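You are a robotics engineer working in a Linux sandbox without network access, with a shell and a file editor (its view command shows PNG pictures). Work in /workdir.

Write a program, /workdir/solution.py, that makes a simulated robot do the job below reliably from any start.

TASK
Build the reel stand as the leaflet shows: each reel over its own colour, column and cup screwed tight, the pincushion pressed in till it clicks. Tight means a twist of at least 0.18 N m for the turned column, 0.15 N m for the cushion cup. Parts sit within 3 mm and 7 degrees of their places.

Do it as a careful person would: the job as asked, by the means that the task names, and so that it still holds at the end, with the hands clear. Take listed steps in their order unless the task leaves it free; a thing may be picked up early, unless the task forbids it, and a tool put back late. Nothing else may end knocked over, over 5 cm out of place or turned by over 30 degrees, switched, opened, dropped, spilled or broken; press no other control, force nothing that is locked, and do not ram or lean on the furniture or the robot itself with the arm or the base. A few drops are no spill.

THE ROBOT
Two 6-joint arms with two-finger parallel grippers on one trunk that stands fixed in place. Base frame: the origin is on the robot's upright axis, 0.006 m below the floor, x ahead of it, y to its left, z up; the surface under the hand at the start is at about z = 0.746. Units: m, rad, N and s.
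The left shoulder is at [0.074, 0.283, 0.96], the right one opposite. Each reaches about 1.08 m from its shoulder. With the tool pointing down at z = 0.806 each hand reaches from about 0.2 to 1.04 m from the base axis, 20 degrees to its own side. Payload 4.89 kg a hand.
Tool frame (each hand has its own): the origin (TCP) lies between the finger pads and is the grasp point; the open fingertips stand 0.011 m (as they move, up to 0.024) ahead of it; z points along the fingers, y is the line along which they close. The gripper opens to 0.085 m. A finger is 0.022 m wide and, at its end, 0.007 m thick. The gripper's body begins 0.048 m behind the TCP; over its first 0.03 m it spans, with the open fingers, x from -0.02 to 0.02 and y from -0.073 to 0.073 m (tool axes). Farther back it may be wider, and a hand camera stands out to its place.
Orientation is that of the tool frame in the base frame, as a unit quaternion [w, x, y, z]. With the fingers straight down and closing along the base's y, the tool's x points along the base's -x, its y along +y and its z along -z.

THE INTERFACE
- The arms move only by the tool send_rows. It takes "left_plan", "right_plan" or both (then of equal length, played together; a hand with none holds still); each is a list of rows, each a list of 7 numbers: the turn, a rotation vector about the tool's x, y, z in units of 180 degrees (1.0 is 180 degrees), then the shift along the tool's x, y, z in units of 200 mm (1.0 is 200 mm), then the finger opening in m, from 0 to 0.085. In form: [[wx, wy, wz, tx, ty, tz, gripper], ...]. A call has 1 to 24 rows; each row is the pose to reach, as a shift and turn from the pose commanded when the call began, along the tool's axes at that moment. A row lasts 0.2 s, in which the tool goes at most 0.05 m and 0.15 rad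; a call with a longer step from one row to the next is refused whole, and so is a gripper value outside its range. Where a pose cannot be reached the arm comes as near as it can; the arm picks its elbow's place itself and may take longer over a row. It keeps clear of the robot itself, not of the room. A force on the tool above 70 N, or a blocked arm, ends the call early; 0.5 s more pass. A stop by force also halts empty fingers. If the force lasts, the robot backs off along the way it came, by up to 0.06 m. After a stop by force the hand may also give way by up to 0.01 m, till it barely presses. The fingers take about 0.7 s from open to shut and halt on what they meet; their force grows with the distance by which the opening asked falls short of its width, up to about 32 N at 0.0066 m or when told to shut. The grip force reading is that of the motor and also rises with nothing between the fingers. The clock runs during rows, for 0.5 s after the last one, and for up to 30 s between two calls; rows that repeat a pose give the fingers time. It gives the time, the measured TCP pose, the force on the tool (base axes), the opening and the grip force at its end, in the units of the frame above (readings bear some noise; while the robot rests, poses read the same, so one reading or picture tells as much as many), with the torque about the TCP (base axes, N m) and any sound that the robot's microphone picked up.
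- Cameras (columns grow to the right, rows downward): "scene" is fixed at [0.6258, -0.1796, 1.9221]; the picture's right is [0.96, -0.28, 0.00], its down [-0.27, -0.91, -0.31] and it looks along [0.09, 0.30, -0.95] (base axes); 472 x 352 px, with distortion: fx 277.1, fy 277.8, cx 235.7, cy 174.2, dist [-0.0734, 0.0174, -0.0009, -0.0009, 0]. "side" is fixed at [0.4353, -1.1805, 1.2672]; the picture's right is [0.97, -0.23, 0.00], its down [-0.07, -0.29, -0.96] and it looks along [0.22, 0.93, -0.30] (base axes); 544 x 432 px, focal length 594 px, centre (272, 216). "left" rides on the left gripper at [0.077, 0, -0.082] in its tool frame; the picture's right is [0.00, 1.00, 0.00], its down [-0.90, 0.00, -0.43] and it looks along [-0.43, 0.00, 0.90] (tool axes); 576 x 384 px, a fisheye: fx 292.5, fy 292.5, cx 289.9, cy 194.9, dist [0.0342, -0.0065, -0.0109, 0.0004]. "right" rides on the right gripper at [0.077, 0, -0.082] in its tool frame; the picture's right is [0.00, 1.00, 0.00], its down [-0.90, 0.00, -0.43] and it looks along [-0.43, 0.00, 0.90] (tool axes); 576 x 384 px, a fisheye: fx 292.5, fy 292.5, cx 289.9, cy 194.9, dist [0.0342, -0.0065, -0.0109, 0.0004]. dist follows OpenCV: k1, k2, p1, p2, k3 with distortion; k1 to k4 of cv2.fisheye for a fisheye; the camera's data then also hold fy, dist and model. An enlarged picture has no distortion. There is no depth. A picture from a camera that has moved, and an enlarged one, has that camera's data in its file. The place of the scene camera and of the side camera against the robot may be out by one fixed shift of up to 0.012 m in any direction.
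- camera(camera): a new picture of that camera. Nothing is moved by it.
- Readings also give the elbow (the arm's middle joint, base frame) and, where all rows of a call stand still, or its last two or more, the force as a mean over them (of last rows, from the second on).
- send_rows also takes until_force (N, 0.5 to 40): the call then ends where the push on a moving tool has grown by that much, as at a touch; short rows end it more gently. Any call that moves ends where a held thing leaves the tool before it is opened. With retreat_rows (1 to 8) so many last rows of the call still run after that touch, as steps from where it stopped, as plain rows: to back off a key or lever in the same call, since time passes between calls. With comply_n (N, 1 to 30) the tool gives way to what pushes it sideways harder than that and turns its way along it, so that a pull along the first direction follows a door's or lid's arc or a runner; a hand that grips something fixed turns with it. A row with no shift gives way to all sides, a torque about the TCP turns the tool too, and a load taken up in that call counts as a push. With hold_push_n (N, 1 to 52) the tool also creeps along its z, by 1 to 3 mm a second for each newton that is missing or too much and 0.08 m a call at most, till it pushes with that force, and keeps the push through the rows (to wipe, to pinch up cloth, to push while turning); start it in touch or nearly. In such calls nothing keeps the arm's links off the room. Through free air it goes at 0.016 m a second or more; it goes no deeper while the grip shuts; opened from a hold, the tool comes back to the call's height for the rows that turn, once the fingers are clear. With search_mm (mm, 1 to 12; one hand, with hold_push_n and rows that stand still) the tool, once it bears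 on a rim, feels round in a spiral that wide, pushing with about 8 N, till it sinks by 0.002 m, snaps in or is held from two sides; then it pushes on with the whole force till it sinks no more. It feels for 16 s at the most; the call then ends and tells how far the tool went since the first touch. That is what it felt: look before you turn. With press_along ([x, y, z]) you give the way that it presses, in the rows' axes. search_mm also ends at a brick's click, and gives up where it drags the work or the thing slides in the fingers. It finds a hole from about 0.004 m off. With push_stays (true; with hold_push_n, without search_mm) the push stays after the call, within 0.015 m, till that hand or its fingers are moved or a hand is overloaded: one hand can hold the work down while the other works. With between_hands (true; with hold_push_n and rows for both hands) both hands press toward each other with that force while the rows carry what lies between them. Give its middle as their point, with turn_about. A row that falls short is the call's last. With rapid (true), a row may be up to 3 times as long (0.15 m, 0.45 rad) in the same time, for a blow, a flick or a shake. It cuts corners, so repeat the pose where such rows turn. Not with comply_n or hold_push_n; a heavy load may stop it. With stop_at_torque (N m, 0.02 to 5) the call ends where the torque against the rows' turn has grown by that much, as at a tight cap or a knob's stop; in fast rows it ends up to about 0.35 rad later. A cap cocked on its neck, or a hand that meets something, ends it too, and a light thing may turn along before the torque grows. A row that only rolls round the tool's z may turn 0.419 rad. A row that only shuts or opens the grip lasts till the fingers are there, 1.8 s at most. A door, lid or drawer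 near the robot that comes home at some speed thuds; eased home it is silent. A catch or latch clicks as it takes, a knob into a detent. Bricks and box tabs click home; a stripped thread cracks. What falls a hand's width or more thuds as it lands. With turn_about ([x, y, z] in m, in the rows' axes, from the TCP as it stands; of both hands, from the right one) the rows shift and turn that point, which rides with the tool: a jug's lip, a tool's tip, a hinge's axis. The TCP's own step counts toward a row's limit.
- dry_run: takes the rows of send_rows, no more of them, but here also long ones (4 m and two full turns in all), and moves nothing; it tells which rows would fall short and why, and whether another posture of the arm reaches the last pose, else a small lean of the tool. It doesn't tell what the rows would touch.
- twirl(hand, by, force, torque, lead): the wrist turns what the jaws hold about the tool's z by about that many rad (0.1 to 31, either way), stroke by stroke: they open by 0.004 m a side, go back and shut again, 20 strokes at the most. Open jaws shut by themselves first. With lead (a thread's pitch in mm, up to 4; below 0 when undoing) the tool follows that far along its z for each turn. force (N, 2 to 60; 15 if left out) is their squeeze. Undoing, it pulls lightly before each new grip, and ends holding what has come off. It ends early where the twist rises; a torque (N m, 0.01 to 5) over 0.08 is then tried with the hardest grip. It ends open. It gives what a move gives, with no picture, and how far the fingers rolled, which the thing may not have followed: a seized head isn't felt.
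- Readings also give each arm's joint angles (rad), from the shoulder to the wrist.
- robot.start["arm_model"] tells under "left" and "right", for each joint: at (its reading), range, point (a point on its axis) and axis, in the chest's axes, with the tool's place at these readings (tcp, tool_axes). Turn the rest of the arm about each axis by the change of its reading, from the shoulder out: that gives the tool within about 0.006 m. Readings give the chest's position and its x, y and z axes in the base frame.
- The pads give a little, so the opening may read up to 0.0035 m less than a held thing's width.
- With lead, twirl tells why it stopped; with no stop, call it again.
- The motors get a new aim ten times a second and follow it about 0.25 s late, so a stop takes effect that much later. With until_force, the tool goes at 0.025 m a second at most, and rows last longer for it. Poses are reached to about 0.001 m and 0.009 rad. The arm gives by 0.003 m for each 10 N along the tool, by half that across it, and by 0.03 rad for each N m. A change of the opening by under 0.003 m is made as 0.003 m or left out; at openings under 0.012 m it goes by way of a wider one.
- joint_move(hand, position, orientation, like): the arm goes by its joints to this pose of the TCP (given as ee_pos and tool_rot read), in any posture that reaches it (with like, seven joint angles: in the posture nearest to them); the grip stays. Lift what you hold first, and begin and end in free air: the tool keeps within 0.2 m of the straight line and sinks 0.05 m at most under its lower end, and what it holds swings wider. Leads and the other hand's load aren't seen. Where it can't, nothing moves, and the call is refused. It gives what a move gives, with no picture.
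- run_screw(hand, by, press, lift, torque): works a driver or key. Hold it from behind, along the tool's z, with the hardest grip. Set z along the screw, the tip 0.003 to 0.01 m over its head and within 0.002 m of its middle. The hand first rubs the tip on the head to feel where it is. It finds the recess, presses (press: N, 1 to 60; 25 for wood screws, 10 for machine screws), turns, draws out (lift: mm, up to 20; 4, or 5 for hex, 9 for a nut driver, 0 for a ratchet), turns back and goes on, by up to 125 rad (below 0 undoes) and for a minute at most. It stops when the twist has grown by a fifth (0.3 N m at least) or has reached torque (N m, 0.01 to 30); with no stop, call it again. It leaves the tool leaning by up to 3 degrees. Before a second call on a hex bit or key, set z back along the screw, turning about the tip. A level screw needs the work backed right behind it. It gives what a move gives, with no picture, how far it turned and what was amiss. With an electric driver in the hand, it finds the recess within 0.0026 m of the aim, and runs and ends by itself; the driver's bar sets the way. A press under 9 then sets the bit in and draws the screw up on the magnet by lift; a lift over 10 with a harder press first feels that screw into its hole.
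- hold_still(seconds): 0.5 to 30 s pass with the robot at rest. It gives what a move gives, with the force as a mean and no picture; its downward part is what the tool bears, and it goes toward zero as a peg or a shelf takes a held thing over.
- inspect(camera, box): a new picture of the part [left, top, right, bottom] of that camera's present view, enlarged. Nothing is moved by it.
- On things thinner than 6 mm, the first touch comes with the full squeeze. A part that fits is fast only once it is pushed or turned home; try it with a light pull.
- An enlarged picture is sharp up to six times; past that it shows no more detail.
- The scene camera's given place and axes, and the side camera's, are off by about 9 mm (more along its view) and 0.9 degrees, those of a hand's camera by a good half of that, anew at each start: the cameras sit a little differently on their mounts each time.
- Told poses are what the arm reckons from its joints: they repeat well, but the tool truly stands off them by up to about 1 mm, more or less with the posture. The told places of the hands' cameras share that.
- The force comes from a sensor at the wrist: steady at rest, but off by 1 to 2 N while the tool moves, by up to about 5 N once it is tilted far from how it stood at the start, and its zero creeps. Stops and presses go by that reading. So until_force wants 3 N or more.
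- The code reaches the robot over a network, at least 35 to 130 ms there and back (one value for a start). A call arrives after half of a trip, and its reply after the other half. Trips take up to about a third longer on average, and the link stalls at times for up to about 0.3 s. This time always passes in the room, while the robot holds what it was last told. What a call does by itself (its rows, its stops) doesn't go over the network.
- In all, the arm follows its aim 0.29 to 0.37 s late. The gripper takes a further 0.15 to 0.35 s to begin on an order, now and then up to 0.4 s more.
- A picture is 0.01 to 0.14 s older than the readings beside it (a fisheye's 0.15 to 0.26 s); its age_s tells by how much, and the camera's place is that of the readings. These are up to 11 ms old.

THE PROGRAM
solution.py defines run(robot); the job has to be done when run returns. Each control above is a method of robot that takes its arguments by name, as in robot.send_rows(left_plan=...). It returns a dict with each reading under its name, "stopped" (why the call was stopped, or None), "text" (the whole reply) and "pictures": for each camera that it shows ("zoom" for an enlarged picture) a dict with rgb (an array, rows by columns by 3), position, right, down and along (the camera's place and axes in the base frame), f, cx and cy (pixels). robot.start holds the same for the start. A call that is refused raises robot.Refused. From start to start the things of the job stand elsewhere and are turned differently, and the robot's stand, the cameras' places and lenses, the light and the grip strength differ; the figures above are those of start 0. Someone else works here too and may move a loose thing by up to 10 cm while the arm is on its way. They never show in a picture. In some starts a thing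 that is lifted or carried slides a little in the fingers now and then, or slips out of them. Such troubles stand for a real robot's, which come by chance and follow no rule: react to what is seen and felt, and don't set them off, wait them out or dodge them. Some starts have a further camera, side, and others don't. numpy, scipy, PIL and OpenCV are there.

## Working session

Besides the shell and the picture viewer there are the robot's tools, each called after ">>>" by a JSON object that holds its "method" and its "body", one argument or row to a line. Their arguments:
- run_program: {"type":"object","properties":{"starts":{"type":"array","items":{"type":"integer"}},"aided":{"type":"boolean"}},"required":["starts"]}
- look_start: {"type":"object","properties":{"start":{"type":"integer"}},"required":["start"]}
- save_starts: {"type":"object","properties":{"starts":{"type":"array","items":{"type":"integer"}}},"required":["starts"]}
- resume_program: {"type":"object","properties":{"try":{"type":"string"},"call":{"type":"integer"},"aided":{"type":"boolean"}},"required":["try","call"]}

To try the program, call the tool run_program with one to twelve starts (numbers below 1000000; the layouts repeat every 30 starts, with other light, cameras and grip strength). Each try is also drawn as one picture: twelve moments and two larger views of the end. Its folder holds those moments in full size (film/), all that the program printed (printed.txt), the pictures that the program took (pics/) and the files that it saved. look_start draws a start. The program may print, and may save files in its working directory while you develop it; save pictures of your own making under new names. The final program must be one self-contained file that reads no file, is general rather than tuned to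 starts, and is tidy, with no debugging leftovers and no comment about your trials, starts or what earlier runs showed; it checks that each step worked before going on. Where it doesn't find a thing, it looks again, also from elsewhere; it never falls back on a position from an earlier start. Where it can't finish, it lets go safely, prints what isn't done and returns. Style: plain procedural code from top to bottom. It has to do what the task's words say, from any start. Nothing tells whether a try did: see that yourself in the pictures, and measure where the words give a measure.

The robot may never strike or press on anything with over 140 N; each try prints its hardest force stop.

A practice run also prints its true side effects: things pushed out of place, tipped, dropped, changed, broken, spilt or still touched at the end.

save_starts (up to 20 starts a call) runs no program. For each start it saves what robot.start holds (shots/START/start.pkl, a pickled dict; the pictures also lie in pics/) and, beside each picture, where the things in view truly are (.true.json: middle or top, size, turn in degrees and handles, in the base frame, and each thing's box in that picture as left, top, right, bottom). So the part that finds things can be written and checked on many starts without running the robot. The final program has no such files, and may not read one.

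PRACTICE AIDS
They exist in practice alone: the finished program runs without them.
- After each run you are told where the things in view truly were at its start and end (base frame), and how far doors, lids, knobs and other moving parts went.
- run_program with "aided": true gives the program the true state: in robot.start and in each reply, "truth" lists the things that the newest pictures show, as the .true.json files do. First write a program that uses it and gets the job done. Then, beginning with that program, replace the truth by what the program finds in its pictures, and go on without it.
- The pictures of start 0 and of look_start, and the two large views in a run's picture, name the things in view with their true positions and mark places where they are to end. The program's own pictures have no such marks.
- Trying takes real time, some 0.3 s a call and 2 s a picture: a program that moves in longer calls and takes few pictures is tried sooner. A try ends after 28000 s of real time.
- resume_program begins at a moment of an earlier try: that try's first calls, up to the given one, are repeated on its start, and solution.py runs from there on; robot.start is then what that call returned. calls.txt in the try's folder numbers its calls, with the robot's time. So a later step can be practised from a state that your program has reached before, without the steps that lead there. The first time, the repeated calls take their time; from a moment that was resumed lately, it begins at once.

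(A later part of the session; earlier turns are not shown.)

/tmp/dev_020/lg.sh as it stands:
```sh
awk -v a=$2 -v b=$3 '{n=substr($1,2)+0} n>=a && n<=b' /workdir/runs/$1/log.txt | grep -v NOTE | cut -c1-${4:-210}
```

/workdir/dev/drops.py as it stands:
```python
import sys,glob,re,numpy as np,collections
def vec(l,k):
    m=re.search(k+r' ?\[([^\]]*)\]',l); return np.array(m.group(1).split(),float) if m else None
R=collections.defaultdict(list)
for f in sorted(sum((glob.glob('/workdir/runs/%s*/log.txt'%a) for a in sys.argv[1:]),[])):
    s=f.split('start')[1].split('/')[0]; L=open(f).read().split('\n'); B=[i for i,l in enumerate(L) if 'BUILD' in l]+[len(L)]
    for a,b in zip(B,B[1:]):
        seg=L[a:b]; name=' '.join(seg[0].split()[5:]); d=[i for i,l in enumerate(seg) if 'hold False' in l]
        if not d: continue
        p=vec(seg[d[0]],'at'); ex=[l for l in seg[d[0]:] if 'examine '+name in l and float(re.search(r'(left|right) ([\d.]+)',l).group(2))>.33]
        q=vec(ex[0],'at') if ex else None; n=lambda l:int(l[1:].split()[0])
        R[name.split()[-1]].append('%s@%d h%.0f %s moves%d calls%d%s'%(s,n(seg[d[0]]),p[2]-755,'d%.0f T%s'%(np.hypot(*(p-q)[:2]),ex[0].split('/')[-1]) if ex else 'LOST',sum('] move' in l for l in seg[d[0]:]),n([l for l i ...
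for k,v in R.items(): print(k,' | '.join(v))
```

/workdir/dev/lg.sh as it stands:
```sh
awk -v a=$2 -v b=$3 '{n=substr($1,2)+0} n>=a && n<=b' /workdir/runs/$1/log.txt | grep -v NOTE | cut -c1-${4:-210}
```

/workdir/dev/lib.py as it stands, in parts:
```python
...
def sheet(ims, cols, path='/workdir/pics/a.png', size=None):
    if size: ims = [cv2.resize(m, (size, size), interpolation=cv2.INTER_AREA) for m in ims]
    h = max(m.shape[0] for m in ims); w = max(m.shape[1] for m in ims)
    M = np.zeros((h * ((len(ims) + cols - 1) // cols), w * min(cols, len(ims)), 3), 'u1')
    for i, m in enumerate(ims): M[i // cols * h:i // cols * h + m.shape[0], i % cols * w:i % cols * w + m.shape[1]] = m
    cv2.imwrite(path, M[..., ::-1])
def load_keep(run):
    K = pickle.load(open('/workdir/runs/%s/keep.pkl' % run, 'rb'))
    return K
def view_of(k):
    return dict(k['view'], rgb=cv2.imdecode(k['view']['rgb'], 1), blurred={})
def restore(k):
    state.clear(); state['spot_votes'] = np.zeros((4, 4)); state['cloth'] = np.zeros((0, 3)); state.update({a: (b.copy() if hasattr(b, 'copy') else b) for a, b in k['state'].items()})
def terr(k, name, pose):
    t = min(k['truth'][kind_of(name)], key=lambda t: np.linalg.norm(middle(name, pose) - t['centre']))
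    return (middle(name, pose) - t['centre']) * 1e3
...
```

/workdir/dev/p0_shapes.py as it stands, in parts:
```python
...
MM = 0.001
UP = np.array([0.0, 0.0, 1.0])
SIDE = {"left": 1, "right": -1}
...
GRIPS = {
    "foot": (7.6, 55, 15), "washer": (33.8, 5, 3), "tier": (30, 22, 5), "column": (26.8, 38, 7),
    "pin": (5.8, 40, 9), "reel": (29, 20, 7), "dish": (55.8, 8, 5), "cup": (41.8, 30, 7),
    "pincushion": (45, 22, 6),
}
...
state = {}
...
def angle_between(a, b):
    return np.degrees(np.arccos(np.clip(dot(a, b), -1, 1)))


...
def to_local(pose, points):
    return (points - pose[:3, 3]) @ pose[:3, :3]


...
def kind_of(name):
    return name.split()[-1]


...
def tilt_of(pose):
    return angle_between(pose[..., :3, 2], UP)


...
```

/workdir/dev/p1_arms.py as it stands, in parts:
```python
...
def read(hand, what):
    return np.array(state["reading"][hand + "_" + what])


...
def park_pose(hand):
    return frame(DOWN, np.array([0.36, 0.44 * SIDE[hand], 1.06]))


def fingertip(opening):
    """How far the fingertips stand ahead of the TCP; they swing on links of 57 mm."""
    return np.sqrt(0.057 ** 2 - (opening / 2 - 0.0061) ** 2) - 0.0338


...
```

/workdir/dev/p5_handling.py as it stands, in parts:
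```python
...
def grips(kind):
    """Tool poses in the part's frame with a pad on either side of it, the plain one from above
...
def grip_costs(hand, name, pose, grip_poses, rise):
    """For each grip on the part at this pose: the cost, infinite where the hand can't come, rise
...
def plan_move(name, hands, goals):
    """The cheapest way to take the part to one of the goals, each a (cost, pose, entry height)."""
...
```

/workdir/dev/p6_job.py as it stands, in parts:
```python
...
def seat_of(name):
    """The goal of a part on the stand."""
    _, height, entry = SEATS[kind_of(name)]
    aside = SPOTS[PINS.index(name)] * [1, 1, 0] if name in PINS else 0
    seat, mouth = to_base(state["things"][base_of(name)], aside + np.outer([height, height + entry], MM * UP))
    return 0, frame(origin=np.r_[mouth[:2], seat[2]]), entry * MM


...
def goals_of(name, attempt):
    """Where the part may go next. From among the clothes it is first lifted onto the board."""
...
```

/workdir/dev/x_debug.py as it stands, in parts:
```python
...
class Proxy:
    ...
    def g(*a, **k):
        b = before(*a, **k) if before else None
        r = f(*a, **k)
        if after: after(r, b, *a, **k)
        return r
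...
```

View /workdir/pics/a.png

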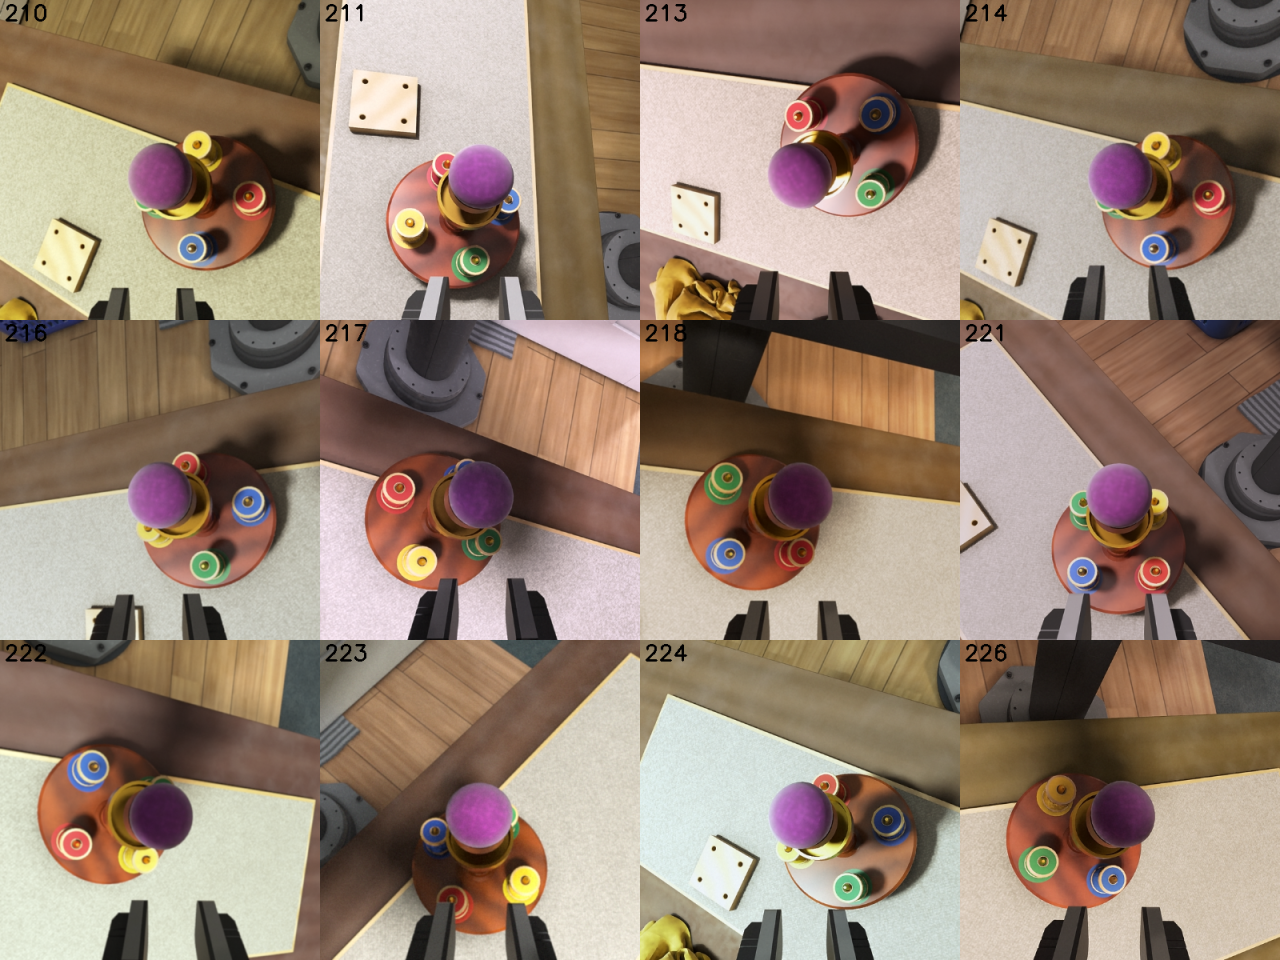

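>>> {"method": "run_program", "body": {
  "starts": [229,231,233,234,236,237,240,241,243,244],
  "aided": true
}}

```text
start 229: the program ran to its end; ended at 1316 s after 499 calls; force stops 0; side effects: none; picture: runs/026_start229/film.png
truly, at the start (base frame, m): iron foot middle [0.649, -0.158, 0.786], turned -29.0 degrees; brass washer middle [0.796, -0.113, 0.755], turned -58.0 degrees; reel tier middle [0.666, 0.172, 0.762], turned -22.0 degrees; button dish middle [0.814, -0.029, 0.757], turned 81.0 degrees; reel pin middle [0.717, -0.442, 0.779], turned -104.0 degrees; cotton reel middle [0.676, -0.657, 0.767], turned -61.0 degrees; reel pin middle [0.765, -0.454, 0.779], turned -104.0 degrees; cotton reel middle [0.621, -0.626, 0.767], turned -133.0 degrees; reel pin middle [0.705, -0.49, 0.779], turned -104.0 degrees; cotton reel middle [0.593, -0.673, 0.767], turned 60.0 degrees; reel pin middle [0.753, -0.502, 0.779], turned -104.0 degrees; cotton reel middle [0.633, -0.449, 0.767], turned 128.0 degrees; turned column middle [0.809, -0.184, 0.763], turned 90.0 degrees; cushion cup middle [0.817, 0.159, 0.757], turned -38.0 degrees; velvet pincushion middle [0.541, -0.425, 0.768], turned 105.0 degrees; folded blue top middle [0.841, -0.788, 0.779], turned -103.0 degrees
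truly, at the end (base frame, m): iron foot middle [0.649, -0.158, 0.786], turned -29.0 degrees; brass washer middle [0.649, -0.157, 0.777], turned -66.0 degrees; reel tier middle [0.649, -0.158, 0.795], turned -90.0 degrees; button dish middle [0.649, -0.159, 0.882], turned 76.0 degrees; reel pin middle [0.686, -0.194, 0.811], turned -102.0 degrees; cotton reel middle [0.612, -0.121, 0.813], turned -61.0 degrees; reel pin middle [0.612, -0.121, 0.811], turned -104.0 degrees; cotton reel middle [0.612, -0.195, 0.813], turned -88.0 degrees; reel pin middle [0.685, -0.121, 0.811], turned -58.0 degrees; cotton reel middle [0.685, -0.194, 0.813], turned 105.0 degrees; reel pin middle [0.612, -0.195, 0.811], turned -74.0 degrees; cotton reel middle [0.685, -0.122, 0.813], turned 89.0 degrees; turned column middle [0.649, -0.158, 0.849], turned 65.0 degrees; cushion cup middle [0.649, -0.158, 0.898], turned 154.0 degrees; velvet pincushion middle [0.649, -0.158, 0.925], turned 135.0 degrees
The reel stand is built.
DROP washer@74; DROP column@144; thud@295; DROP blue reel@296; STOP:the held thing left the tool@493

start 231: the program ran to its end; ended at 1358 s after 576 calls; force stops 0; side effects: reels yellow on the floor; picture: runs/026_start231/film.png
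truly, at the start (base frame, m): iron foot middle [0.68, -0.021, 0.781], turned -160.0 degrees; brass washer middle [0.536, 0.068, 0.75], turned 42.0 degrees; reel tier middle [0.607, 0.37, 0.758], turned 88.0 degrees; button dish middle [0.546, 0.191, 0.752], turned -79.0 degrees; reel pin middle [0.755, -0.197, 0.774], turned -79.0 degrees; cotton reel middle [0.573, -0.193, 0.762], turned -15.0 degrees; reel pin middle [0.804, -0.188, 0.774], turned -79.0 degrees; cotton reel middle [0.625, -0.408, 0.762], turned 138.0 degrees; reel pin middle [0.764, -0.246, 0.774], turned -79.0 degrees; cotton reel middle [0.672, -0.18, 0.762], turned 136.0 degrees; reel pin middle [0.813, -0.237, 0.774], turned -79.0 degrees; cotton reel middle [0.723, -0.443, 0.762], turned -74.0 degrees; turned column middle [0.743, 0.09, 0.759], turned -45.0 degrees; cushion cup middle [0.463, 0.311, 0.753], turned 48.0 degrees; velvet pincushion middle [0.471, -0.065, 0.753], turned 61.0 degrees; grey work board middle [0.682, -0.053, 0.746], turned -79.0 degrees
truly, at the end (base frame, m): iron foot middle [0.633, -0.033, 0.781], turned -159.0 degrees; brass washer middle [0.634, -0.033, 0.772], turned 28.0 degrees; reel tier middle [0.634, -0.033, 0.79], turned 30.0 degrees; button dish middle [0.546, 0.191, 0.752], turned -79.0 degrees; reel pin middle [0.684, -0.046, 0.806], turned -80.0 degrees; cotton reel middle [0.573, -0.193, 0.762], turned -15.0 degrees; reel pin middle [0.583, -0.02, 0.806], turned -67.0 degrees; cotton reel middle [0.061, -0.831, 0.01], turned -58.0 degrees; reel pin middle [0.647, 0.017, 0.806], turned -24.0 degrees; cotton reel middle [0.647, 0.016, 0.808], turned -179.0 degrees; reel pin middle [0.62, -0.083, 0.806], turned -34.0 degrees; cotton reel middle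 [0.583, -0.02, 0.808], turned -120.0 degrees; turned column middle [0.633, -0.033, 0.844], turned -167.0 degrees; cushion cup middle [0.463, 0.311, 0.753], turned 48.0 degrees; velvet pincushion middle [0.471, -0.065, 0.753], turned 61.0 degrees
Not done: yellow reel, red reel, dish, cup, pincushion
DROP foot@59; slid foot 16 0@61; DROP washer@83; unseen tier@121; seek tier True@129; DROP tier@143; DROP column@194; DROP blue reel@347; thud, thud@415; DROP yellow reel@416; unseen yellow reel@427; unseen yellow reel@431; unseen yellow reel@435; unseen yellow reel@439; unseen yellow reel@447; unse

start 233: the program ran to its end; ended at 1411 s after 587 calls; force stops 0; side effects: none; picture: runs/026_start233/film.png
truly, at the start (base frame, m): iron foot middle [0.649, 0.336, 0.783], turned 31.0 degrees; brass washer middle [0.791, 0.473, 0.752], turned -157.0 degrees; reel tier middle [0.55, 0.744, 0.762], turned 22.0 degrees; button dish middle [0.462, 0.566, 0.754], turned 111.0 degrees; reel pin middle [0.835, 0.289, 0.777], turned -58.0 degrees; cotton reel middle [0.649, 0.213, 0.759], turned -175.0 degrees; reel pin middle [0.877, 0.316, 0.777], turned -58.0 degrees; cotton reel middle [0.721, 0.198, 0.765], turned 127.0 degrees; reel pin middle [0.862, 0.247, 0.777], turned -58.0 degrees; cotton reel middle [0.895, 0.086, 0.765], turned 8.0 degrees; cotton reel middle [0.891, 0.02, 0.765], turned -40.0 degrees; turned column middle [0.763, 0.545, 0.761], turned -23.0 degrees; cushion cup middle [0.672, 0.665, 0.766], turned 60.0 degrees; velvet pincushion middle [0.806, 0.038, 0.766], turned 42.0 degrees; grey work board middle [0.714, 0.396, 0.749], turned -58.0 degrees
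truly, at the end (base frame, m): iron foot middle [0.649, 0.337, 0.783], turned 31.0 degrees; brass washer middle [0.65, 0.336, 0.774], turned -158.0 degrees; reel tier middle [0.649, 0.336, 0.793], turned -30.0 degrees; button dish middle [0.649, 0.336, 0.879], turned -100.0 degrees; reel pin middle [0.699, 0.35, 0.808], turned -45.0 degrees; cotton reel middle [0.598, 0.324, 0.811], turned 164.0 degrees; reel pin middle [0.598, 0.323, 0.808], turned -45.0 degrees; cotton reel middle [0.661, 0.287, 0.811], turned 78.0 degrees; reel pin middle [0.635, 0.387, 0.808], turned -105.0 degrees; cotton reel middle [0.698, 0.35, 0.811], turned 32.0 degrees; reel pin middle [0.662, 0.286, 0.808], turned -105.0 degrees; cotton reel middle [0.635, 0.387, 0.811], turned -61.0 degrees; turned column middle [0.649, 0.337, 0.847], turned 156.0 degrees; cushion cup middle [0.649, 0.337, 0.896], turned 101.0 degrees; velvet pincushion middle [0.649, 0.337, 0.922], turned 20.0 degrees
The reel stand is built.
DROP column@115; DROP fourth pin@240; DROP green reel@313; DROP dish@408; thud@455; DROP cup@456; thud@515; DROP pincushion@516; STOP:the held thing left the tool@581

start 234: the program ran to its end; ended at 1461 s after 618 calls; force stops 0; side effects: none; picture: runs/026_start234/film.png
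truly, at the start (base frame, m): iron foot middle [0.639, 0.184, 0.785], turned -111.0 degrees; brass washer middle [0.702, 0.365, 0.753], turned 11.0 degrees; reel tier middle [0.729, 0.573, 0.763], turned -107.0 degrees; button dish middle [0.604, 0.423, 0.755], turned -159.0 degrees; reel pin middle [0.835, 0.011, 0.778], turned -79.0 degrees; cotton reel middle [0.716, 0.017, 0.766], turned -164.0 degrees; reel pin middle [0.884, 0.021, 0.778], turned -79.0 degrees; cotton reel middle [0.651, -0.109, 0.754], turned 95.0 degrees; reel pin middle [0.845, -0.038, 0.778], turned -79.0 degrees; cotton reel middle [0.902, -0.226, 0.766], turned 82.0 degrees; reel pin middle [0.894, -0.028, 0.778], turned -79.0 degrees; cotton reel middle [0.821, -0.159, 0.766], turned 38.0 degrees; turned column middle [0.788, 0.289, 0.763], turned 165.0 degrees; cushion cup middle [0.587, 0.51, 0.767], turned -152.0 degrees; velvet pincushion middle [0.787, -0.002, 0.767], turned 76.0 degrees; grey work board middle [0.762, 0.155, 0.75], turned -79.0 degrees
truly, at the end (base frame, m): iron foot middle [0.686, 0.155, 0.785], turned -111.0 degrees; brass washer middle [0.686, 0.155, 0.775], turned -4.0 degrees; reel tier middle [0.686, 0.156, 0.794], turned -150.0 degrees; button dish middle [0.686, 0.155, 0.88], turned 172.0 degrees; reel pin middle [0.736, 0.142, 0.81], turned -127.0 degrees; cotton reel middle [0.699, 0.205, 0.812], turned -89.0 degrees; reel pin middle [0.636, 0.169, 0.81], turned -16.0 degrees; cotton reel middle [0.636, 0.169, 0.812], turned 139.0 degrees; reel pin middle [0.7, 0.206, 0.81], turned -105.0 degrees; cotton reel middle [0.673, 0.105, 0.812], turned 127.0 degrees; reel pin middle [0.673, 0.105, 0.81], turned -67.0 degrees; cotton reel middle [0.737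, 0.143, 0.812], turned 41.0 degrees; turned column middle [0.686, 0.155, 0.848], turned 19.0 degrees; cushion cup middle [0.686, 0.155, 0.897], turned 168.0 degrees; velvet pincushion middle [0.686, 0.155, 0.924], turned 103.0 degrees
The reel stand is built.
DROP tier@105; DROP column@152; DROP first pin@211; thud@301; DROP third pin@302; DROP yellow reel@425; thud@561; DROP pincushion@562

start 236: the program ran to its end; ended at 799 s after 353 calls; force stops 0; side effects: none; picture: runs/026_start236/film.png
truly, at the start (base frame, m): iron foot middle [0.704, -0.121, 0.792], turned 151.0 degrees; brass washer middle [0.647, 0.078, 0.759], turned -73.0 degrees; reel tier middle [0.873, 0.215, 0.771], turned 164.0 degrees; button dish middle [0.71, 0.17, 0.763], turned 102.0 degrees; reel pin middle [0.756, -0.259, 0.786], turned -103.0 degrees; cotton reel middle [0.581, -0.469, 0.774], turned -141.0 degrees; reel pin middle [0.805, -0.271, 0.786], turned -103.0 degrees; cotton reel middle [0.707, -0.252, 0.774], turned 166.0 degrees; reel pin middle [0.744, -0.308, 0.786], turned -103.0 degrees; cotton reel middle [0.677, -0.369, 0.774], turned 120.0 degrees; reel pin middle [0.793, -0.32, 0.786], turned -103.0 degrees; cotton reel middle [0.71, -0.555, 0.762], turned -17.0 degrees; turned column middle [0.869, 0.093, 0.77], turned 30.0 degrees; cushion cup middle [0.711, 0.372, 0.764], turned 30.0 degrees; velvet pincushion middle [0.556, -0.36, 0.775], turned -136.0 degrees; yellow long-sleeved top middle [0.961, -0.33, 0.776], its own corners (two of the hem, then the upper outer ends) [[0.91, -0.4, 0.749], [0.901, -0.253, 0.751], [0.978, -0.236, 0.757], [0.982, -0.332, 0.75]], the middle of its top edge [1.006, -0.313, 0.771], 17% lying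 open
truly, at the end (base frame, m): iron foot middle [0.704, -0.121, 0.792], turned 151.0 degrees; brass washer middle [0.704, -0.12, 0.783], turned -55.0 degrees; reel tier middle [0.704, -0.121, 0.802], turned 105.0 degrees; button dish middle [0.71, 0.17, 0.763], turned 102.0 degrees; reel pin middle [0.749, -0.147, 0.817], turned -115.0 degrees; cotton reel middle [0.581, -0.469, 0.774], turned -141.0 degrees; reel pin middle [0.659, -0.095, 0.817], turned -105.0 degrees; cotton reel middle [0.752, 0.055, 0.774], turned -179.0 degrees; reel pin middle [0.73, -0.076, 0.817], turned -59.0 degrees; cotton reel middle [0.677, -0.369, 0.774], turned 120.0 degrees; reel pin middle [0.679, -0.2, 0.762], turned -109.0 degrees; cotton reel middle [0.71, -0.555, 0.762], turned -17.0 degrees; turned column middle [0.704, -0.121, 0.856], turned 155.0 degrees; cushion cup middle [0.711, 0.372, 0.764], turned 30.0 degrees; velvet pincushion middle [0.556, -0.36, 0.775], turned -136.0 degrees
Not done: fourth pin, blue reel, green reel, yellow reel, red reel, dish, cup, pincushion
DROP column@127; DROP fourth pin@277; room fourth pin True@312; room fourth pin False@316; room fourth pin False@320; room fourth pin False@324; room fourth pin False@328; room fourth pin False@332; room fourth pin False@336; room fourth pin False@340; room fourth pin False@344; room fourth pin Fals

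start 237: the program ran to its end; ended at 1662 s after 680 calls; force stops 0; side effects: none; picture: runs/026_start237/film.png
truly, at the start (base frame, m): iron foot middle [0.644, -0.185, 0.778], turned 79.0 degrees; brass washer middle [0.676, -0.316, 0.747], turned 111.0 degrees; reel tier middle [0.857, 0.078, 0.756], turned -100.0 degrees; button dish middle [0.854, 0.225, 0.739], turned -51.0 degrees; reel pin middle [0.779, -0.38, 0.771], turned -100.0 degrees; cotton reel middle [0.821, -0.48, 0.759], turned 135.0 degrees; reel pin middle [0.828, -0.389, 0.771], turned -100.0 degrees; cotton reel middle [0.778, -0.339, 0.759], turned -165.0 degrees; reel pin middle [0.77, -0.429, 0.771], turned -100.0 degrees; cotton reel middle [0.685, -0.526, 0.759], turned 153.0 degrees; reel pin middle [0.819, -0.438, 0.771], turned -100.0 degrees; cotton reel middle [0.699, -0.436, 0.759], turned -176.0 degrees; turned column middle [0.734, 0.013, 0.756], turned -171.0 degrees; cushion cup middle [0.715, 0.244, 0.75], turned -81.0 degrees; velvet pincushion middle [0.6, -0.583, 0.76], turned -17.0 degrees; grey work board middle [0.762, -0.219, 0.743], turned -100.0 degrees
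truly, at the end (base frame, m): iron foot middle [0.699, -0.147, 0.778], turned 79.0 degrees; brass washer middle [0.699, -0.147, 0.769], turned 54.0 degrees; reel tier middle [0.699, -0.146, 0.787], turned -90.0 degrees; button dish middle [0.699, -0.147, 0.874], turned -124.0 degrees; reel pin middle [0.736, -0.109, 0.803], turned -87.0 degrees; cotton reel middle [0.662, -0.109, 0.805], turned -165.0 degrees; reel pin middle [0.662, -0.183, 0.803], turned -71.0 degrees; cotton reel middle [0.662, -0.183, 0.805], turned 135.0 degrees; reel pin middle [0.662, -0.11, 0.803], turned 154.0 degrees; cotton reel middle [0.736, -0.183, 0.805], turned 130.0 degrees; reel pin middle [0.736, -0.183, 0.803], turned -119.0 degrees; cotton reel middle [0.736, -0.11, 0.805], turned -130.0 degrees; turned column middle [0.699, -0.147, 0.841], turned -62.0 degrees; cushion cup middle [0.699, -0.147, 0.89], turned -158.0 degrees; velvet pincushion middle [0.699, -0.147, 0.917], turned 52.0 degrees
The reel stand is built.
DROP washer@91; DROP tier@140; DROP second pin@263; unseen second pin@275; DROP green reel@394; thud@491; DROP dish@492; DROP cup@539; thud@603; DROP pincushion@604; STOP:the held thing left the tool@674

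start 240: the program ran to its end; ended at 1610 s after 653 calls; force stops 0; side effects: none; picture: runs/026_start240/film.png
truly, at the start (base frame, m): iron foot middle [0.868, 0.067, 0.785], turned 41.0 degrees; brass washer middle [0.706, 0.289, 0.754], turned 89.0 degrees; reel tier middle [0.821, 0.394, 0.764], turned -82.0 degrees; button dish middle [0.601, 0.433, 0.746], turned 66.0 degrees; reel pin middle [0.891, -0.065, 0.779], turned -82.0 degrees; cotton reel middle [0.835, -0.201, 0.767], turned 166.0 degrees; reel pin middle [0.941, -0.058, 0.779], turned -82.0 degrees; cotton reel middle [0.763, -0.288, 0.767], turned 144.0 degrees; reel pin middle [0.898, -0.115, 0.779], turned -82.0 degrees; cotton reel middle [0.943, -0.297, 0.767], turned -80.0 degrees; reel pin middle [0.948, -0.108, 0.779], turned -82.0 degrees; cotton reel middle [0.766, -0.094, 0.767], turned 138.0 degrees; turned column middle [0.915, 0.188, 0.763], turned -91.0 degrees; cushion cup middle [0.692, 0.456, 0.768], turned 24.0 degrees; velvet pincushion middle [0.637, 0.185, 0.761], turned -36.0 degrees
truly, at the end (base frame, m): iron foot middle [0.808, 0.064, 0.785], turned 41.0 degrees; brass washer middle [0.808, 0.064, 0.776], turned 152.0 degrees; reel tier middle [0.808, 0.063, 0.795], turned -105.0 degrees; button dish middle [0.808, 0.064, 0.881], turned 19.0 degrees; reel pin middle [0.853, 0.09, 0.81], turned -159.0 degrees; cotton reel middle [0.782, 0.108, 0.813], turned 151.0 degrees; reel pin middle [0.763, 0.038, 0.81], turned -82.0 degrees; cotton reel middle [0.763, 0.038, 0.813], turned 159.0 degrees; reel pin middle [0.782, 0.108, 0.81], turned -13.0 degrees; cotton reel middle [0.834, 0.018, 0.813], turned 140.0 degrees; reel pin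 middle [0.834, 0.018, 0.81], turned -36.0 degrees; cotton reel middle [0.853, 0.09, 0.813], turned -177.0 degrees; turned column middle [0.808, 0.064, 0.849], turned -100.0 degrees; cushion cup middle [0.808, 0.064, 0.898], turned -24.0 degrees; velvet pincushion middle [0.808, 0.064, 0.924], turned -141.0 degrees
The reel stand is built.
DROP foot@70; thud@96; DROP washer@97; thud@188; DROP column@189; DROP second pin@271; DROP green reel@428; DROP cup@548; DROP pincushion@608

start 241: the program ran to its end; ended at 1591 s after 652 calls; force stops 0; side effects: none; picture: runs/026_start241/film.png
truly, at the start (base frame, m): iron foot middle [0.752, -0.014, 0.785], turned -96.0 degrees; brass washer middle [0.796, 0.165, 0.754], turned 133.0 degrees; reel tier middle [0.725, 0.455, 0.761], turned 90.0 degrees; button dish middle [0.6, 0.26, 0.746], turned 100.0 degrees; reel pin middle [0.813, -0.149, 0.778], turned -91.0 degrees; cotton reel middle [0.878, -0.246, 0.766], turned -126.0 degrees; reel pin middle [0.863, -0.151, 0.778], turned -91.0 degrees; cotton reel middle [0.759, -0.244, 0.766], turned -168.0 degrees; reel pin middle [0.811, -0.199, 0.778], turned -91.0 degrees; cotton reel middle [0.632, -0.217, 0.766], turned -31.0 degrees; reel pin middle [0.861, -0.201, 0.778], turned -91.0 degrees; cotton reel middle [0.649, -0.445, 0.754], turned -10.0 degrees; turned column middle [0.879, -0.084, 0.763], turned -102.0 degrees; cushion cup middle [0.629, 0.34, 0.757], turned 12.0 degrees; velvet pincushion middle [0.599, -0.057, 0.76], turned 99.0 degrees; grey work board middle [0.772, 0.007, 0.75], turned -91.0 degrees
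truly, at the end (base frame, m): iron foot middle [0.752, -0.014, 0.785], turned -96.0 degrees; brass washer middle [0.753, -0.014, 0.776], turned 98.0 degrees; reel tier middle [0.752, -0.014, 0.794], turned 60.0 degrees; button dish middle [0.6, 0.26, 0.746], turned 100.0 degrees; reel pin middle [0.802, 0.0, 0.81], turned -91.0 degrees; cotton reel middle [0.878, -0.246, 0.766], turned -126.0 degrees; reel pin middle [0.702, -0.027, 0.81], turned -72.0 degrees; cotton reel middle [0.759, -0.244, 0.766], turned -168.0 degrees; reel pin middle [0.739, 0.036, 0.81], turned -16.0 degrees; cotton reel middle [0.632, -0.217, 0.766], turned -31.0 degrees; reel pin middle [0.739, -0.052, 0.798], turned -130.0 degrees; cotton reel middle [0.649, -0.445, 0.754], turned -10.0 degrees; turned column middle [0.752, -0.014, 0.848], turned -153.0 degrees; cushion cup middle [0.629, 0.34, 0.757], turned 12.0 degrees; velvet pincushion middle [0.599, -0.057, 0.76], turned 99.0 degrees
Not done: fourth pin, blue reel, green reel, yellow reel, red reel, dish, cup, pincushion
DROP washer@84; DROP tier@132; slid fourth pin 15 2@283; DROP fourth pin@285; unseen fourth pin@297; unseen fourth pin@301; unseen fourth pin@305; unseen fourth pin@317; unseen fourth pin@325; seek fourth pin True@329; unseen fourth pin@346; unseen fourth pin@350; unseen fourth pin@354; unseen fourt

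start 243: the program ran to its end; ended at 972 s after 436 calls; force stops 0; side effects: none; picture: runs/026_start243/film.png
truly, at the start (base frame, m): iron foot middle [0.63, -0.119, 0.791], turned 169.0 degrees; brass washer middle [0.666, 0.011, 0.761], turned 86.0 degrees; reel tier middle [0.889, 0.179, 0.771], turned 63.0 degrees; button dish middle [0.899, 0.033, 0.763], turned 87.0 degrees; reel pin middle [0.784, -0.352, 0.786], turned -99.0 degrees; cotton reel middle [0.751, -0.575, 0.774], turned -1.0 degrees; reel pin middle [0.834, -0.36, 0.786], turned -99.0 degrees; cotton reel middle [0.884, -0.268, 0.774], turned 57.0 degrees; reel pin middle [0.776, -0.401, 0.786], turned -99.0 degrees; cotton reel middle [0.665, -0.588, 0.774], turned 102.0 degrees; reel pin middle [0.826, -0.409, 0.786], turned -99.0 degrees; cotton reel middle [0.726, -0.383, 0.774], turned -71.0 degrees; turned column middle [0.899, -0.157, 0.77], turned -173.0 degrees; cushion cup middle [0.637, 0.125, 0.765], turned -23.0 degrees; velvet pincushion middle [0.659, -0.3, 0.775], turned -27.0 degrees
truly, at the end (base frame, m): iron foot middle [0.697, -0.135, 0.793], turned 170.0 degrees; brass washer middle [0.696, -0.135, 0.783], turned -12.0 degrees; reel tier middle [0.696, -0.135, 0.802], turned 16.0 degrees; button dish middle [0.9, 0.033, 0.763], turned 87.0 degrees; reel pin middle [0.769, 0.021, 0.762], turned -91.0 degrees; cotton reel middle [0.751, -0.575, 0.774], turned -1.0 degrees; reel pin middle [0.834, -0.36, 0.786], turned -99.0 degrees; cotton reel middle [0.884, -0.268, 0.774], turned 57.0 degrees; reel pin middle [0.776, -0.401, 0.786], turned -99.0 degrees; cotton reel middle [0.665, -0.588, 0.774], turned 102.0 degrees; reel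 pin middle [0.826, -0.409, 0.786], turned -99.0 degrees; cotton reel middle [0.726, -0.383, 0.774], turned -71.0 degrees; turned column middle [0.697, -0.135, 0.856], turned -79.0 degrees; cushion cup middle [0.637, 0.125, 0.765], turned -23.0 degrees; velvet pincushion middle [0.659, -0.3, 0.775], turned -27.0 degrees
Not done: first pin, second pin, third pin, fourth pin, blue reel, green reel, yellow reel, red reel, dish, cup, pincushion
DROP washer@83; DROP tier@136; DROP column@189; DROP first pin@249; room first pin False@323; room first pin False@417

start 244: the program ran to its end; ended at 1409 s after 576 calls; force stops 0; side effects: none; picture: runs/026_start244/film.png
truly, at the start (base frame, m): iron foot middle [0.721, 0.278, 0.776], turned -49.0 degrees; brass washer middle [0.681, 0.423, 0.745], turned 59.0 degrees; reel tier middle [0.791, 0.527, 0.754], turned -89.0 degrees; button dish middle [0.576, 0.632, 0.747], turned -179.0 degrees; reel pin middle [0.874, 0.114, 0.769], turned -78.0 degrees; cotton reel middle [0.761, -0.1, 0.757], turned -151.0 degrees; reel pin middle [0.923, 0.125, 0.769], turned -78.0 degrees; cotton reel middle [0.771, 0.123, 0.757], turned 5.0 degrees; reel pin middle [0.885, 0.066, 0.769], turned -78.0 degrees; cotton reel middle [0.886, 0.161, 0.757], turned -163.0 degrees; reel pin middle [0.933, 0.076, 0.769], turned -78.0 degrees; cotton reel middle [0.915, -0.18, 0.745], turned 11.0 degrees; turned column middle [0.881, 0.344, 0.754], turned -128.0 degrees; cushion cup middle [0.581, 0.456, 0.748], turned -27.0 degrees; velvet pincushion middle [0.892, -0.089, 0.758], turned 15.0 degrees
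truly, at the end (base frame, m): iron foot middle [0.722, 0.278, 0.776], turned -49.0 degrees; brass washer middle [0.722, 0.278, 0.767], turned 44.0 degrees; reel tier middle [0.722, 0.277, 0.785], turned -121.0 degrees; button dish middle [0.722, 0.277, 0.871], turned -7.0 degrees; reel pin middle [0.772, 0.29, 0.801], turned -65.0 degrees; cotton reel middle [0.709, 0.328, 0.803], turned -121.0 degrees; reel pin middle [0.671, 0.265, 0.801], turned 133.0 degrees; cotton reel middle [0.671, 0.265, 0.803], turned 23.0 degrees; reel pin middle [0.709, 0.328, 0.801], turned -91.0 degrees; cotton reel middle [0.734, 0.227, 0.803], turned -147.0 degrees; reel pin middle [0.734, 0.227, 0.801], turned -18.0 degrees; cotton reel middle [0.772, 0.289, 0.803], turned -165.0 degrees; turned column middle [0.722, 0.278, 0.839], turned -19.0 degrees; cushion cup middle [0.722, 0.278, 0.888], turned -44.0 degrees; velvet pincushion middle [0.722, 0.278, 0.915], turned 41.0 degrees
The reel stand is built.
DROP column@117; DROP third pin@220; DROP red reel@358; DROP dish@406; slid dish 1 26@433; DROP cup@473; DROP pincushion@532
```

```bash
cd /workdir; python3 dev/drops.py 026 | grep -E "^pin " | fold -w 250; bash dev/lg.sh 026_start243 249 345 150 | grep -v -E "NOTE|stand|reach True"
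```

```text
pin 233@241 h95 d114 T0 moves1 calls36 | 234@212 h96 d181 T95 moves2 calls55 | 234@303 h155 d164 T95 moves1 calls42 | 236@278 h88 d34 T95 moves1 calls74 FAIL | 237@264 h73 d24 T95 moves1 calls50 | 240@272 h76 d139 T95 moves2 calls55 | 241@286 h81 d71
 T0 moves3 calls365 FAIL | 243@250 h86 d124 T95 moves9 calls183 FAIL | 244@221 h71 d22 T96 moves1 calls33
[249 655] dropped at [ 743.  -168.9  109.5] 1 8
[249 655]   lower False [ 2.  -9.1 23.1]
[250 656]   hold False  o 0.0 moved [0. 0. 0.] 0.0 at [ 743. -169.  841.] err [-31.8 120.   79. ] tilt 0.3/95
[250 656]   lower False [ 2.  -9.1 23.1]
[260 673] examine first pin right 0.64 at [ 775. -289.  762.] err [ 0.2  0.1 -0.3] tilt 95.3/95
[260 673] stock missing [] new firs[ 3 -9]T95
[268 687] examine first pin right 0.59 at [ 775. -289.  762.] err [ 0.3  0.  -0.4] tilt 95.1/95
[268 687] move first pin right pitch 90 lean 5 pad [ 8. -2.] to [795.   21.2 766.1] T95 entry 0
[272 698]       send_ 7 p [ 774.5 -282.   782.1] F [-0.8 -0.1  0.1] o 0.0119  
[276 704]   hold True 0.50 0.50 0 o 0.0061 moved [0.1 0.2 0.2] 0.3 at [ 775. -289.  781.] err [ 0.4  0.2 -0.6] tilt 95.4/95
[279 710]   hold True 0.50 0.50 0 o 0.0061 moved [-0.  -0.3  0.1] 0.8 at [767.  21. 778.] err [ 0.1  0.7 -0.3] tilt 94.2/95
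[281 714]       send_ 6 p [760.8  20.6 782.1] F [-0.2  0.2  1.7] o 0.0061 STOP touch
[281 714]   lower True [-0.2 -0.3 -2.5]
[287 724] examine first pin right 0.57 at [767.  17. 762.] err [-0.8  0.9  0.1] tilt 95.1/95
[287 724] move first pin right pitch 90 lean 5 pad [ 8. -2.] to [795.   21.2 766.1] T95 entry 0
[290 731]       send_ 7 p [761.1  17.6 783.1] F [-0.7  0.5  0.7] o 0.0119  
[294 737]   hold True 0.58 0.58 0 o 0.0054 moved [0.3 0.5 0.2] 0.8 at [767.  17. 782.] err [-0.4  0.8 -0.4] tilt 94.2/95
[297 740]   hold True 0.54 0.54 0 o 0.0054 moved [ 0.1 -0.4  0.3] 0.6 at [769.  21. 778.] err [-0.5  0.3 -0.7] tilt 94.4/96
[299 744]       send_ 6 p [761.8  20.9 783.5] F [-0.4  0.5  1. ] o 0.0054 STOP touch
[299 744]   lower True [-0.  -0.7 -1.9]
[305 754] examine first pin right 0.59 at [769.  21. 762.] err [-0.1  1.1 -0.2] tilt 95.3/95
[305 754] move first pin right pitch 100 lean 5 pad [-8. -2.] to [795.   21.2 766.1] T95 entry 0
[308 762]       send_ 7 p [749.6  21.6 782.7] F [-1.1 -0.3  0.7] o 0.0119  
[312 767]   hold True 0.64 0.64 0 o 0.0054 moved [0.3 0.3 0.9] 0.8 at [769.  21. 780.] err [-0.3  0.3 -1.5] tilt 94.5/95
[315 770]   hold True 0.69 0.69 0 o 0.0054 moved [-0.2  0.2 -0.2] 0.2 at [768.  21. 779.] err [-0.1  0.4 -0.7] tilt 94.9/95
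[317 774]       send_ 6 p [749.3  21.1 782.6] F [-0.7 -0.1  1.1] o 0.0054 STOP touch
[317 774]   lower True [ 0.5  0.1 -2.7]
[323 784] examine first pin right 0.55 at [768.  21. 761.] err [-0.5  0.4 -0.5] tilt 95.4/95
[327 790] examine first pin right 0.61 at [768.  21. 762.] err [-0.7  0.3 -0.2] tilt 94.9/95
[327 790] move first pin right pitch 90 lean 5 pad [ 8. -2.] to [795.   21.2 766.1] T95 entry 0
[330 797]       send_ 7 p [762.   21.2 782.3] F [-0.3  0.3  0. ] o 0.0119  
[334 802]   hold True 0.53 0.53 0 o 0.0054 moved [ 0.3 -0.1  0.3] 0.6 at [768.  21. 782.] err [-0.7  0.2 -0.4] tilt 94.3/95
[337 806]   hold True 0.53 0.53 0 o 0.0054 moved [-0.1 -0.2 -0.1] 0.5 at [767.  21. 779.] err [-0.8  0.4 -0.3] tilt 94.3/95
[339 810]       send_ 6 p [761.6  21.  782.4] F [-0.3  0.2  0.2] o 0.0054 STOP touch
[339 810]   lower True [ 0.3 -0.  -1.7]
[345 820] examine first pin right 0.59 at [768.  22. 762.] err [ 0.3  0.6 -0.1] tilt 95.2/95
[345 820] move first pin right pitch 100 lean 5 pad [-8. -2.] to [795.   21.2 766.1] T95 entry 0
```

```bash
cd /workdir; cat > /tmp/pin.py <<'E'
exec(open('/workdir/dev/lib.py').read())
def at(run,n):
    K=load_keep(run); k=[k for k in K if k['n']>n][0]; restore(k)
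    state['reading']={}
    for h in SIDE:
        p=k['view']['tool'] if h==k['view']['hand'] else park_pose(h); q=Rotation.from_matrix(p[:3,:3]).as_quat()
        state['reading'][h+'_tool_rot']=np.roll(q,1); state['reading'][h+'_ee_pos']=p[:3,3]
    state['lens']=pickle.load(open(glob.glob('/workdir/runs/%s/state*.pkl'%run)[0],'rb'))['lens']
    return K,k
def desc(name,g):
    w,h,_=np.array(GRIPS[kind_of(name)])*MM
    return 'pitch %.0f pad %s'%(np.degrees(np.arctan2(-g[0,2],-g[2,2])),((to_local(g,h*UP)-fingertip(w)*UP)[::2]*1e3).round())
def table(name,hand):
    G,c=grips(kind_of(name)); a,t=grip_costs(hand,name,state['things'][name],G,.02); s=seat_of(name); b,_=grip_costs(hand,name,s[1],G,s[2])
    print(' | '.join('%s own %.0f pick %.0f seat %.0f'%(desc(name,G[i]),c[i],a[i],b[i]) for i in range(len(G)) if np.isfinite(a[i]) and G[i][0,2]<0))
def showplan(name,attempt=0):
    p=plan_move(name,SIDE,goals_of(name,attempt))
    print(p and (p['hand'],'pitch %.0f lean %.0f'%(angle_between(p['tool'][:3,2],-p['start'][:3,2]),angle_between(p['tool'][:3,2],-UP)),p['goal'][0],p['goal'][1][:3,3],tilt_of(p['goal'][1]),p['goal'][2]))
if __name__=='__main__':
    for run,n,name in (('026_start243',287,'first pin'),('026_start236',316,'fourth pin')):
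        K,k=at(run,n); print(run,state['board'][2,3],terr(k,name,state['things'][name]),state['things'][name][:3,2],[t['foot_top_z'] for t in k['truth']['foot']]); table(name,'right'); showplan(name)
E
python3 /tmp/pin.py;  bash dev/lg.sh 026_start241 286 420 130 | grep -E "examine|move |reach|hold|lower|stock" | cut -c1-125 | awk 'NR<=34'
```

```text
026_start243 0.7588134223293862 [-0.84  0.85  0.1 ] [-0.99  0.07 -0.09] [[0.757, 0.828]]
pitch 80 pad [ 8. -2.] own 28 pick 108 seat inf | pitch 90 pad [ 8. -2.] own 29 pick 80 seat inf | pitch 100 pad [-8. -2.] own 30 pick 80 seat inf | pitch 110 pad [-8. -2.] own 31 pick 107 seat inf
('right', 'pitch 90 lean 5', np.float64(68.56849543434858), array([0.79, 0.02, 0.77]), np.float64(95.0), 0)
026_start236 0.7563505551707207 [-0.37 -0.67 -0.13] [-0.93  0.37 -0.09] [[0.757, 0.828]]

None
[286 690]   hold False  o 0.0 moved [0. 0. 0.] 0.0 at [765. -63. 836.] err [ 25.7 -11.1  37.7] tilt 0.3/95
[286 690]   lower False [-0.9 -0.2 25.5]
[287 691]   hold False  o 0.0 moved [0. 0. 0.] 0.0 at [765. -63. 836.] err [ 25.7 -11.1  37.7] tilt 0.3/95
[287 691]   lower False [-0.9 -0.2 25.5]
[297 711] examine fourth pin right 0.20 at [987. -92. 748.] err [184.5 -92.2 -62. ] tilt 90.4/0
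[301 722] examine fourth pin right 0.31 at [739. -51. 798.] err [-0.4  1.   0.4] tilt 94.1/95
[305 733] examine fourth pin right 0.20 at [ 793. -163.  763.] err [  54.1 -111.   -35.4] tilt 95.9/95
[309 743] examine fourth pin right 0.33 at [ 799. -146.  785.] err [ 60.2 -94.2 -13. ] tilt 29.3/95
[309 743] stock missing [] new four[  3 -15]T29
[317 765] examine fourth pin right 0.26 at [ 799. -146.  785.] err [ 60.2 -94.2 -13. ] tilt 29.3/95
[325 784] examine fourth pin right 0.32 at [ 636. -186.  749.] err [-103.  -133.6  -49.1] tilt 96.7/95
[329 793] examine fourth pin right 0.35 at [702. -30. 817.] err [ 0.1 -2.7  6.6] tilt 2.1/0
[329 793] stock missing [] new four[-7 -4]T2
[333 804] examine fourth pin right 0.34 at [739. -51. 799.] err [-0.5  0.7  0.6] tilt 95.4/95
[333 804] move fourth pin right pitch 40 lean 57 pad [ 8. -2.] to [766.2 -63.4 783.2] T0 entry 0.01
[338 820]   reach False ['0.66'] [-35.5  24.   27.2]
[346 834] examine fourth pin right 0.21 at [ 795. -155.  759.] err [  55.9 -103.1  -38.8] tilt 90.0/95
[350 844] examine fourth pin right 0.19 at [ 987. -177.  748.] err [ 184.9 -177.1  -62.1] tilt 96.3/0
[354 855] examine fourth pin right 0.22 at [638. -67. 747.] err [-64.5 -40.  -63.3] tilt 96.4/0
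[358 864] examine fourth pin right 0.51 at [739. -51. 798.] err [0.1 0.7 0.3] tilt 95.2/95
[358 864] stock missing [] new four[-3 -6]T95
[367 892] examine fourth pin left 0.37 at [739. -52. 798.] err [-0.1  0.4 -0.1] tilt 95.6/95
[367 892] move fourth pin left pitch 80 lean 22 pad [ 8. -2.] to [741.4 159.7 756.3] T95 entry 0
[372 911]   reach False ['0.62'] [-16.7  -6.8  46.4]
[376 917] stock missing [] new 
[385 936] examine fourth pin right 0.32 at [739. -52. 798.] err [-0.1  0.4 -0.1] tilt 95.6/95
[393 955] examine fourth pin right 0.50 at [740. -52. 799.] err [0.6 0.1 1.3] tilt 98.8/95
[397 965] examine fourth pin right 0.22 at [ 795. -155.  761.] err [  55.6 -102.6  -37.4] tilt 91.6/95
[401 977] examine fourth pin right 0.28 at [645. 161. 751.] err [-94.2 125.4 -59.4] tilt 95.2/0
[405 987] examine fourth pin right 0.34 at [642. 131. 752.] err [-96.9  95.3 -58.1] tilt 95.7/0
[405 987] stock missing [] new four[-13  12]T96
[414 1013] examine fourth pin left 0.30 at [642. 131. 752.] err [-96.9  95.3 -58.1] tilt 95.7/0
```

```bash
cd /workdir; bash dev/lg.sh 026_start241 333 372 130 | grep -E "send_" | cut -c1-125; cat > /tmp/pin2.py <<'E'
exec(open('/tmp/pin.py').read().split("if __name__")[0])
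K,k=at('026_start241',301); ims=[]
for n in (301,333,358,309,405):
    nx=[k for k in K if k['n']>n][0]
    for k in [k for k in K if k['n']<=n][-2:]:
        restore(k); v=view_of(k); im=v['rgb'].copy(); cv2.putText(im,str(n),(5,40),0,1.5,(0,255,0),3); ims.append(im)
sheet(ims[::2]+ims[1::2],5,size=280)
E
python3 /tmp/pin2.py
```

```text
[337 818]       send_ 7 p [715.7 -35.1 818.1] F [-4.   2.2  1.6] o 0.0119 STOP touch
[371 909]       send_ 7 p [725.9 -53.5 821.2] F [-0.2  1.9  0.8] o 0.0112 STOP touch
```

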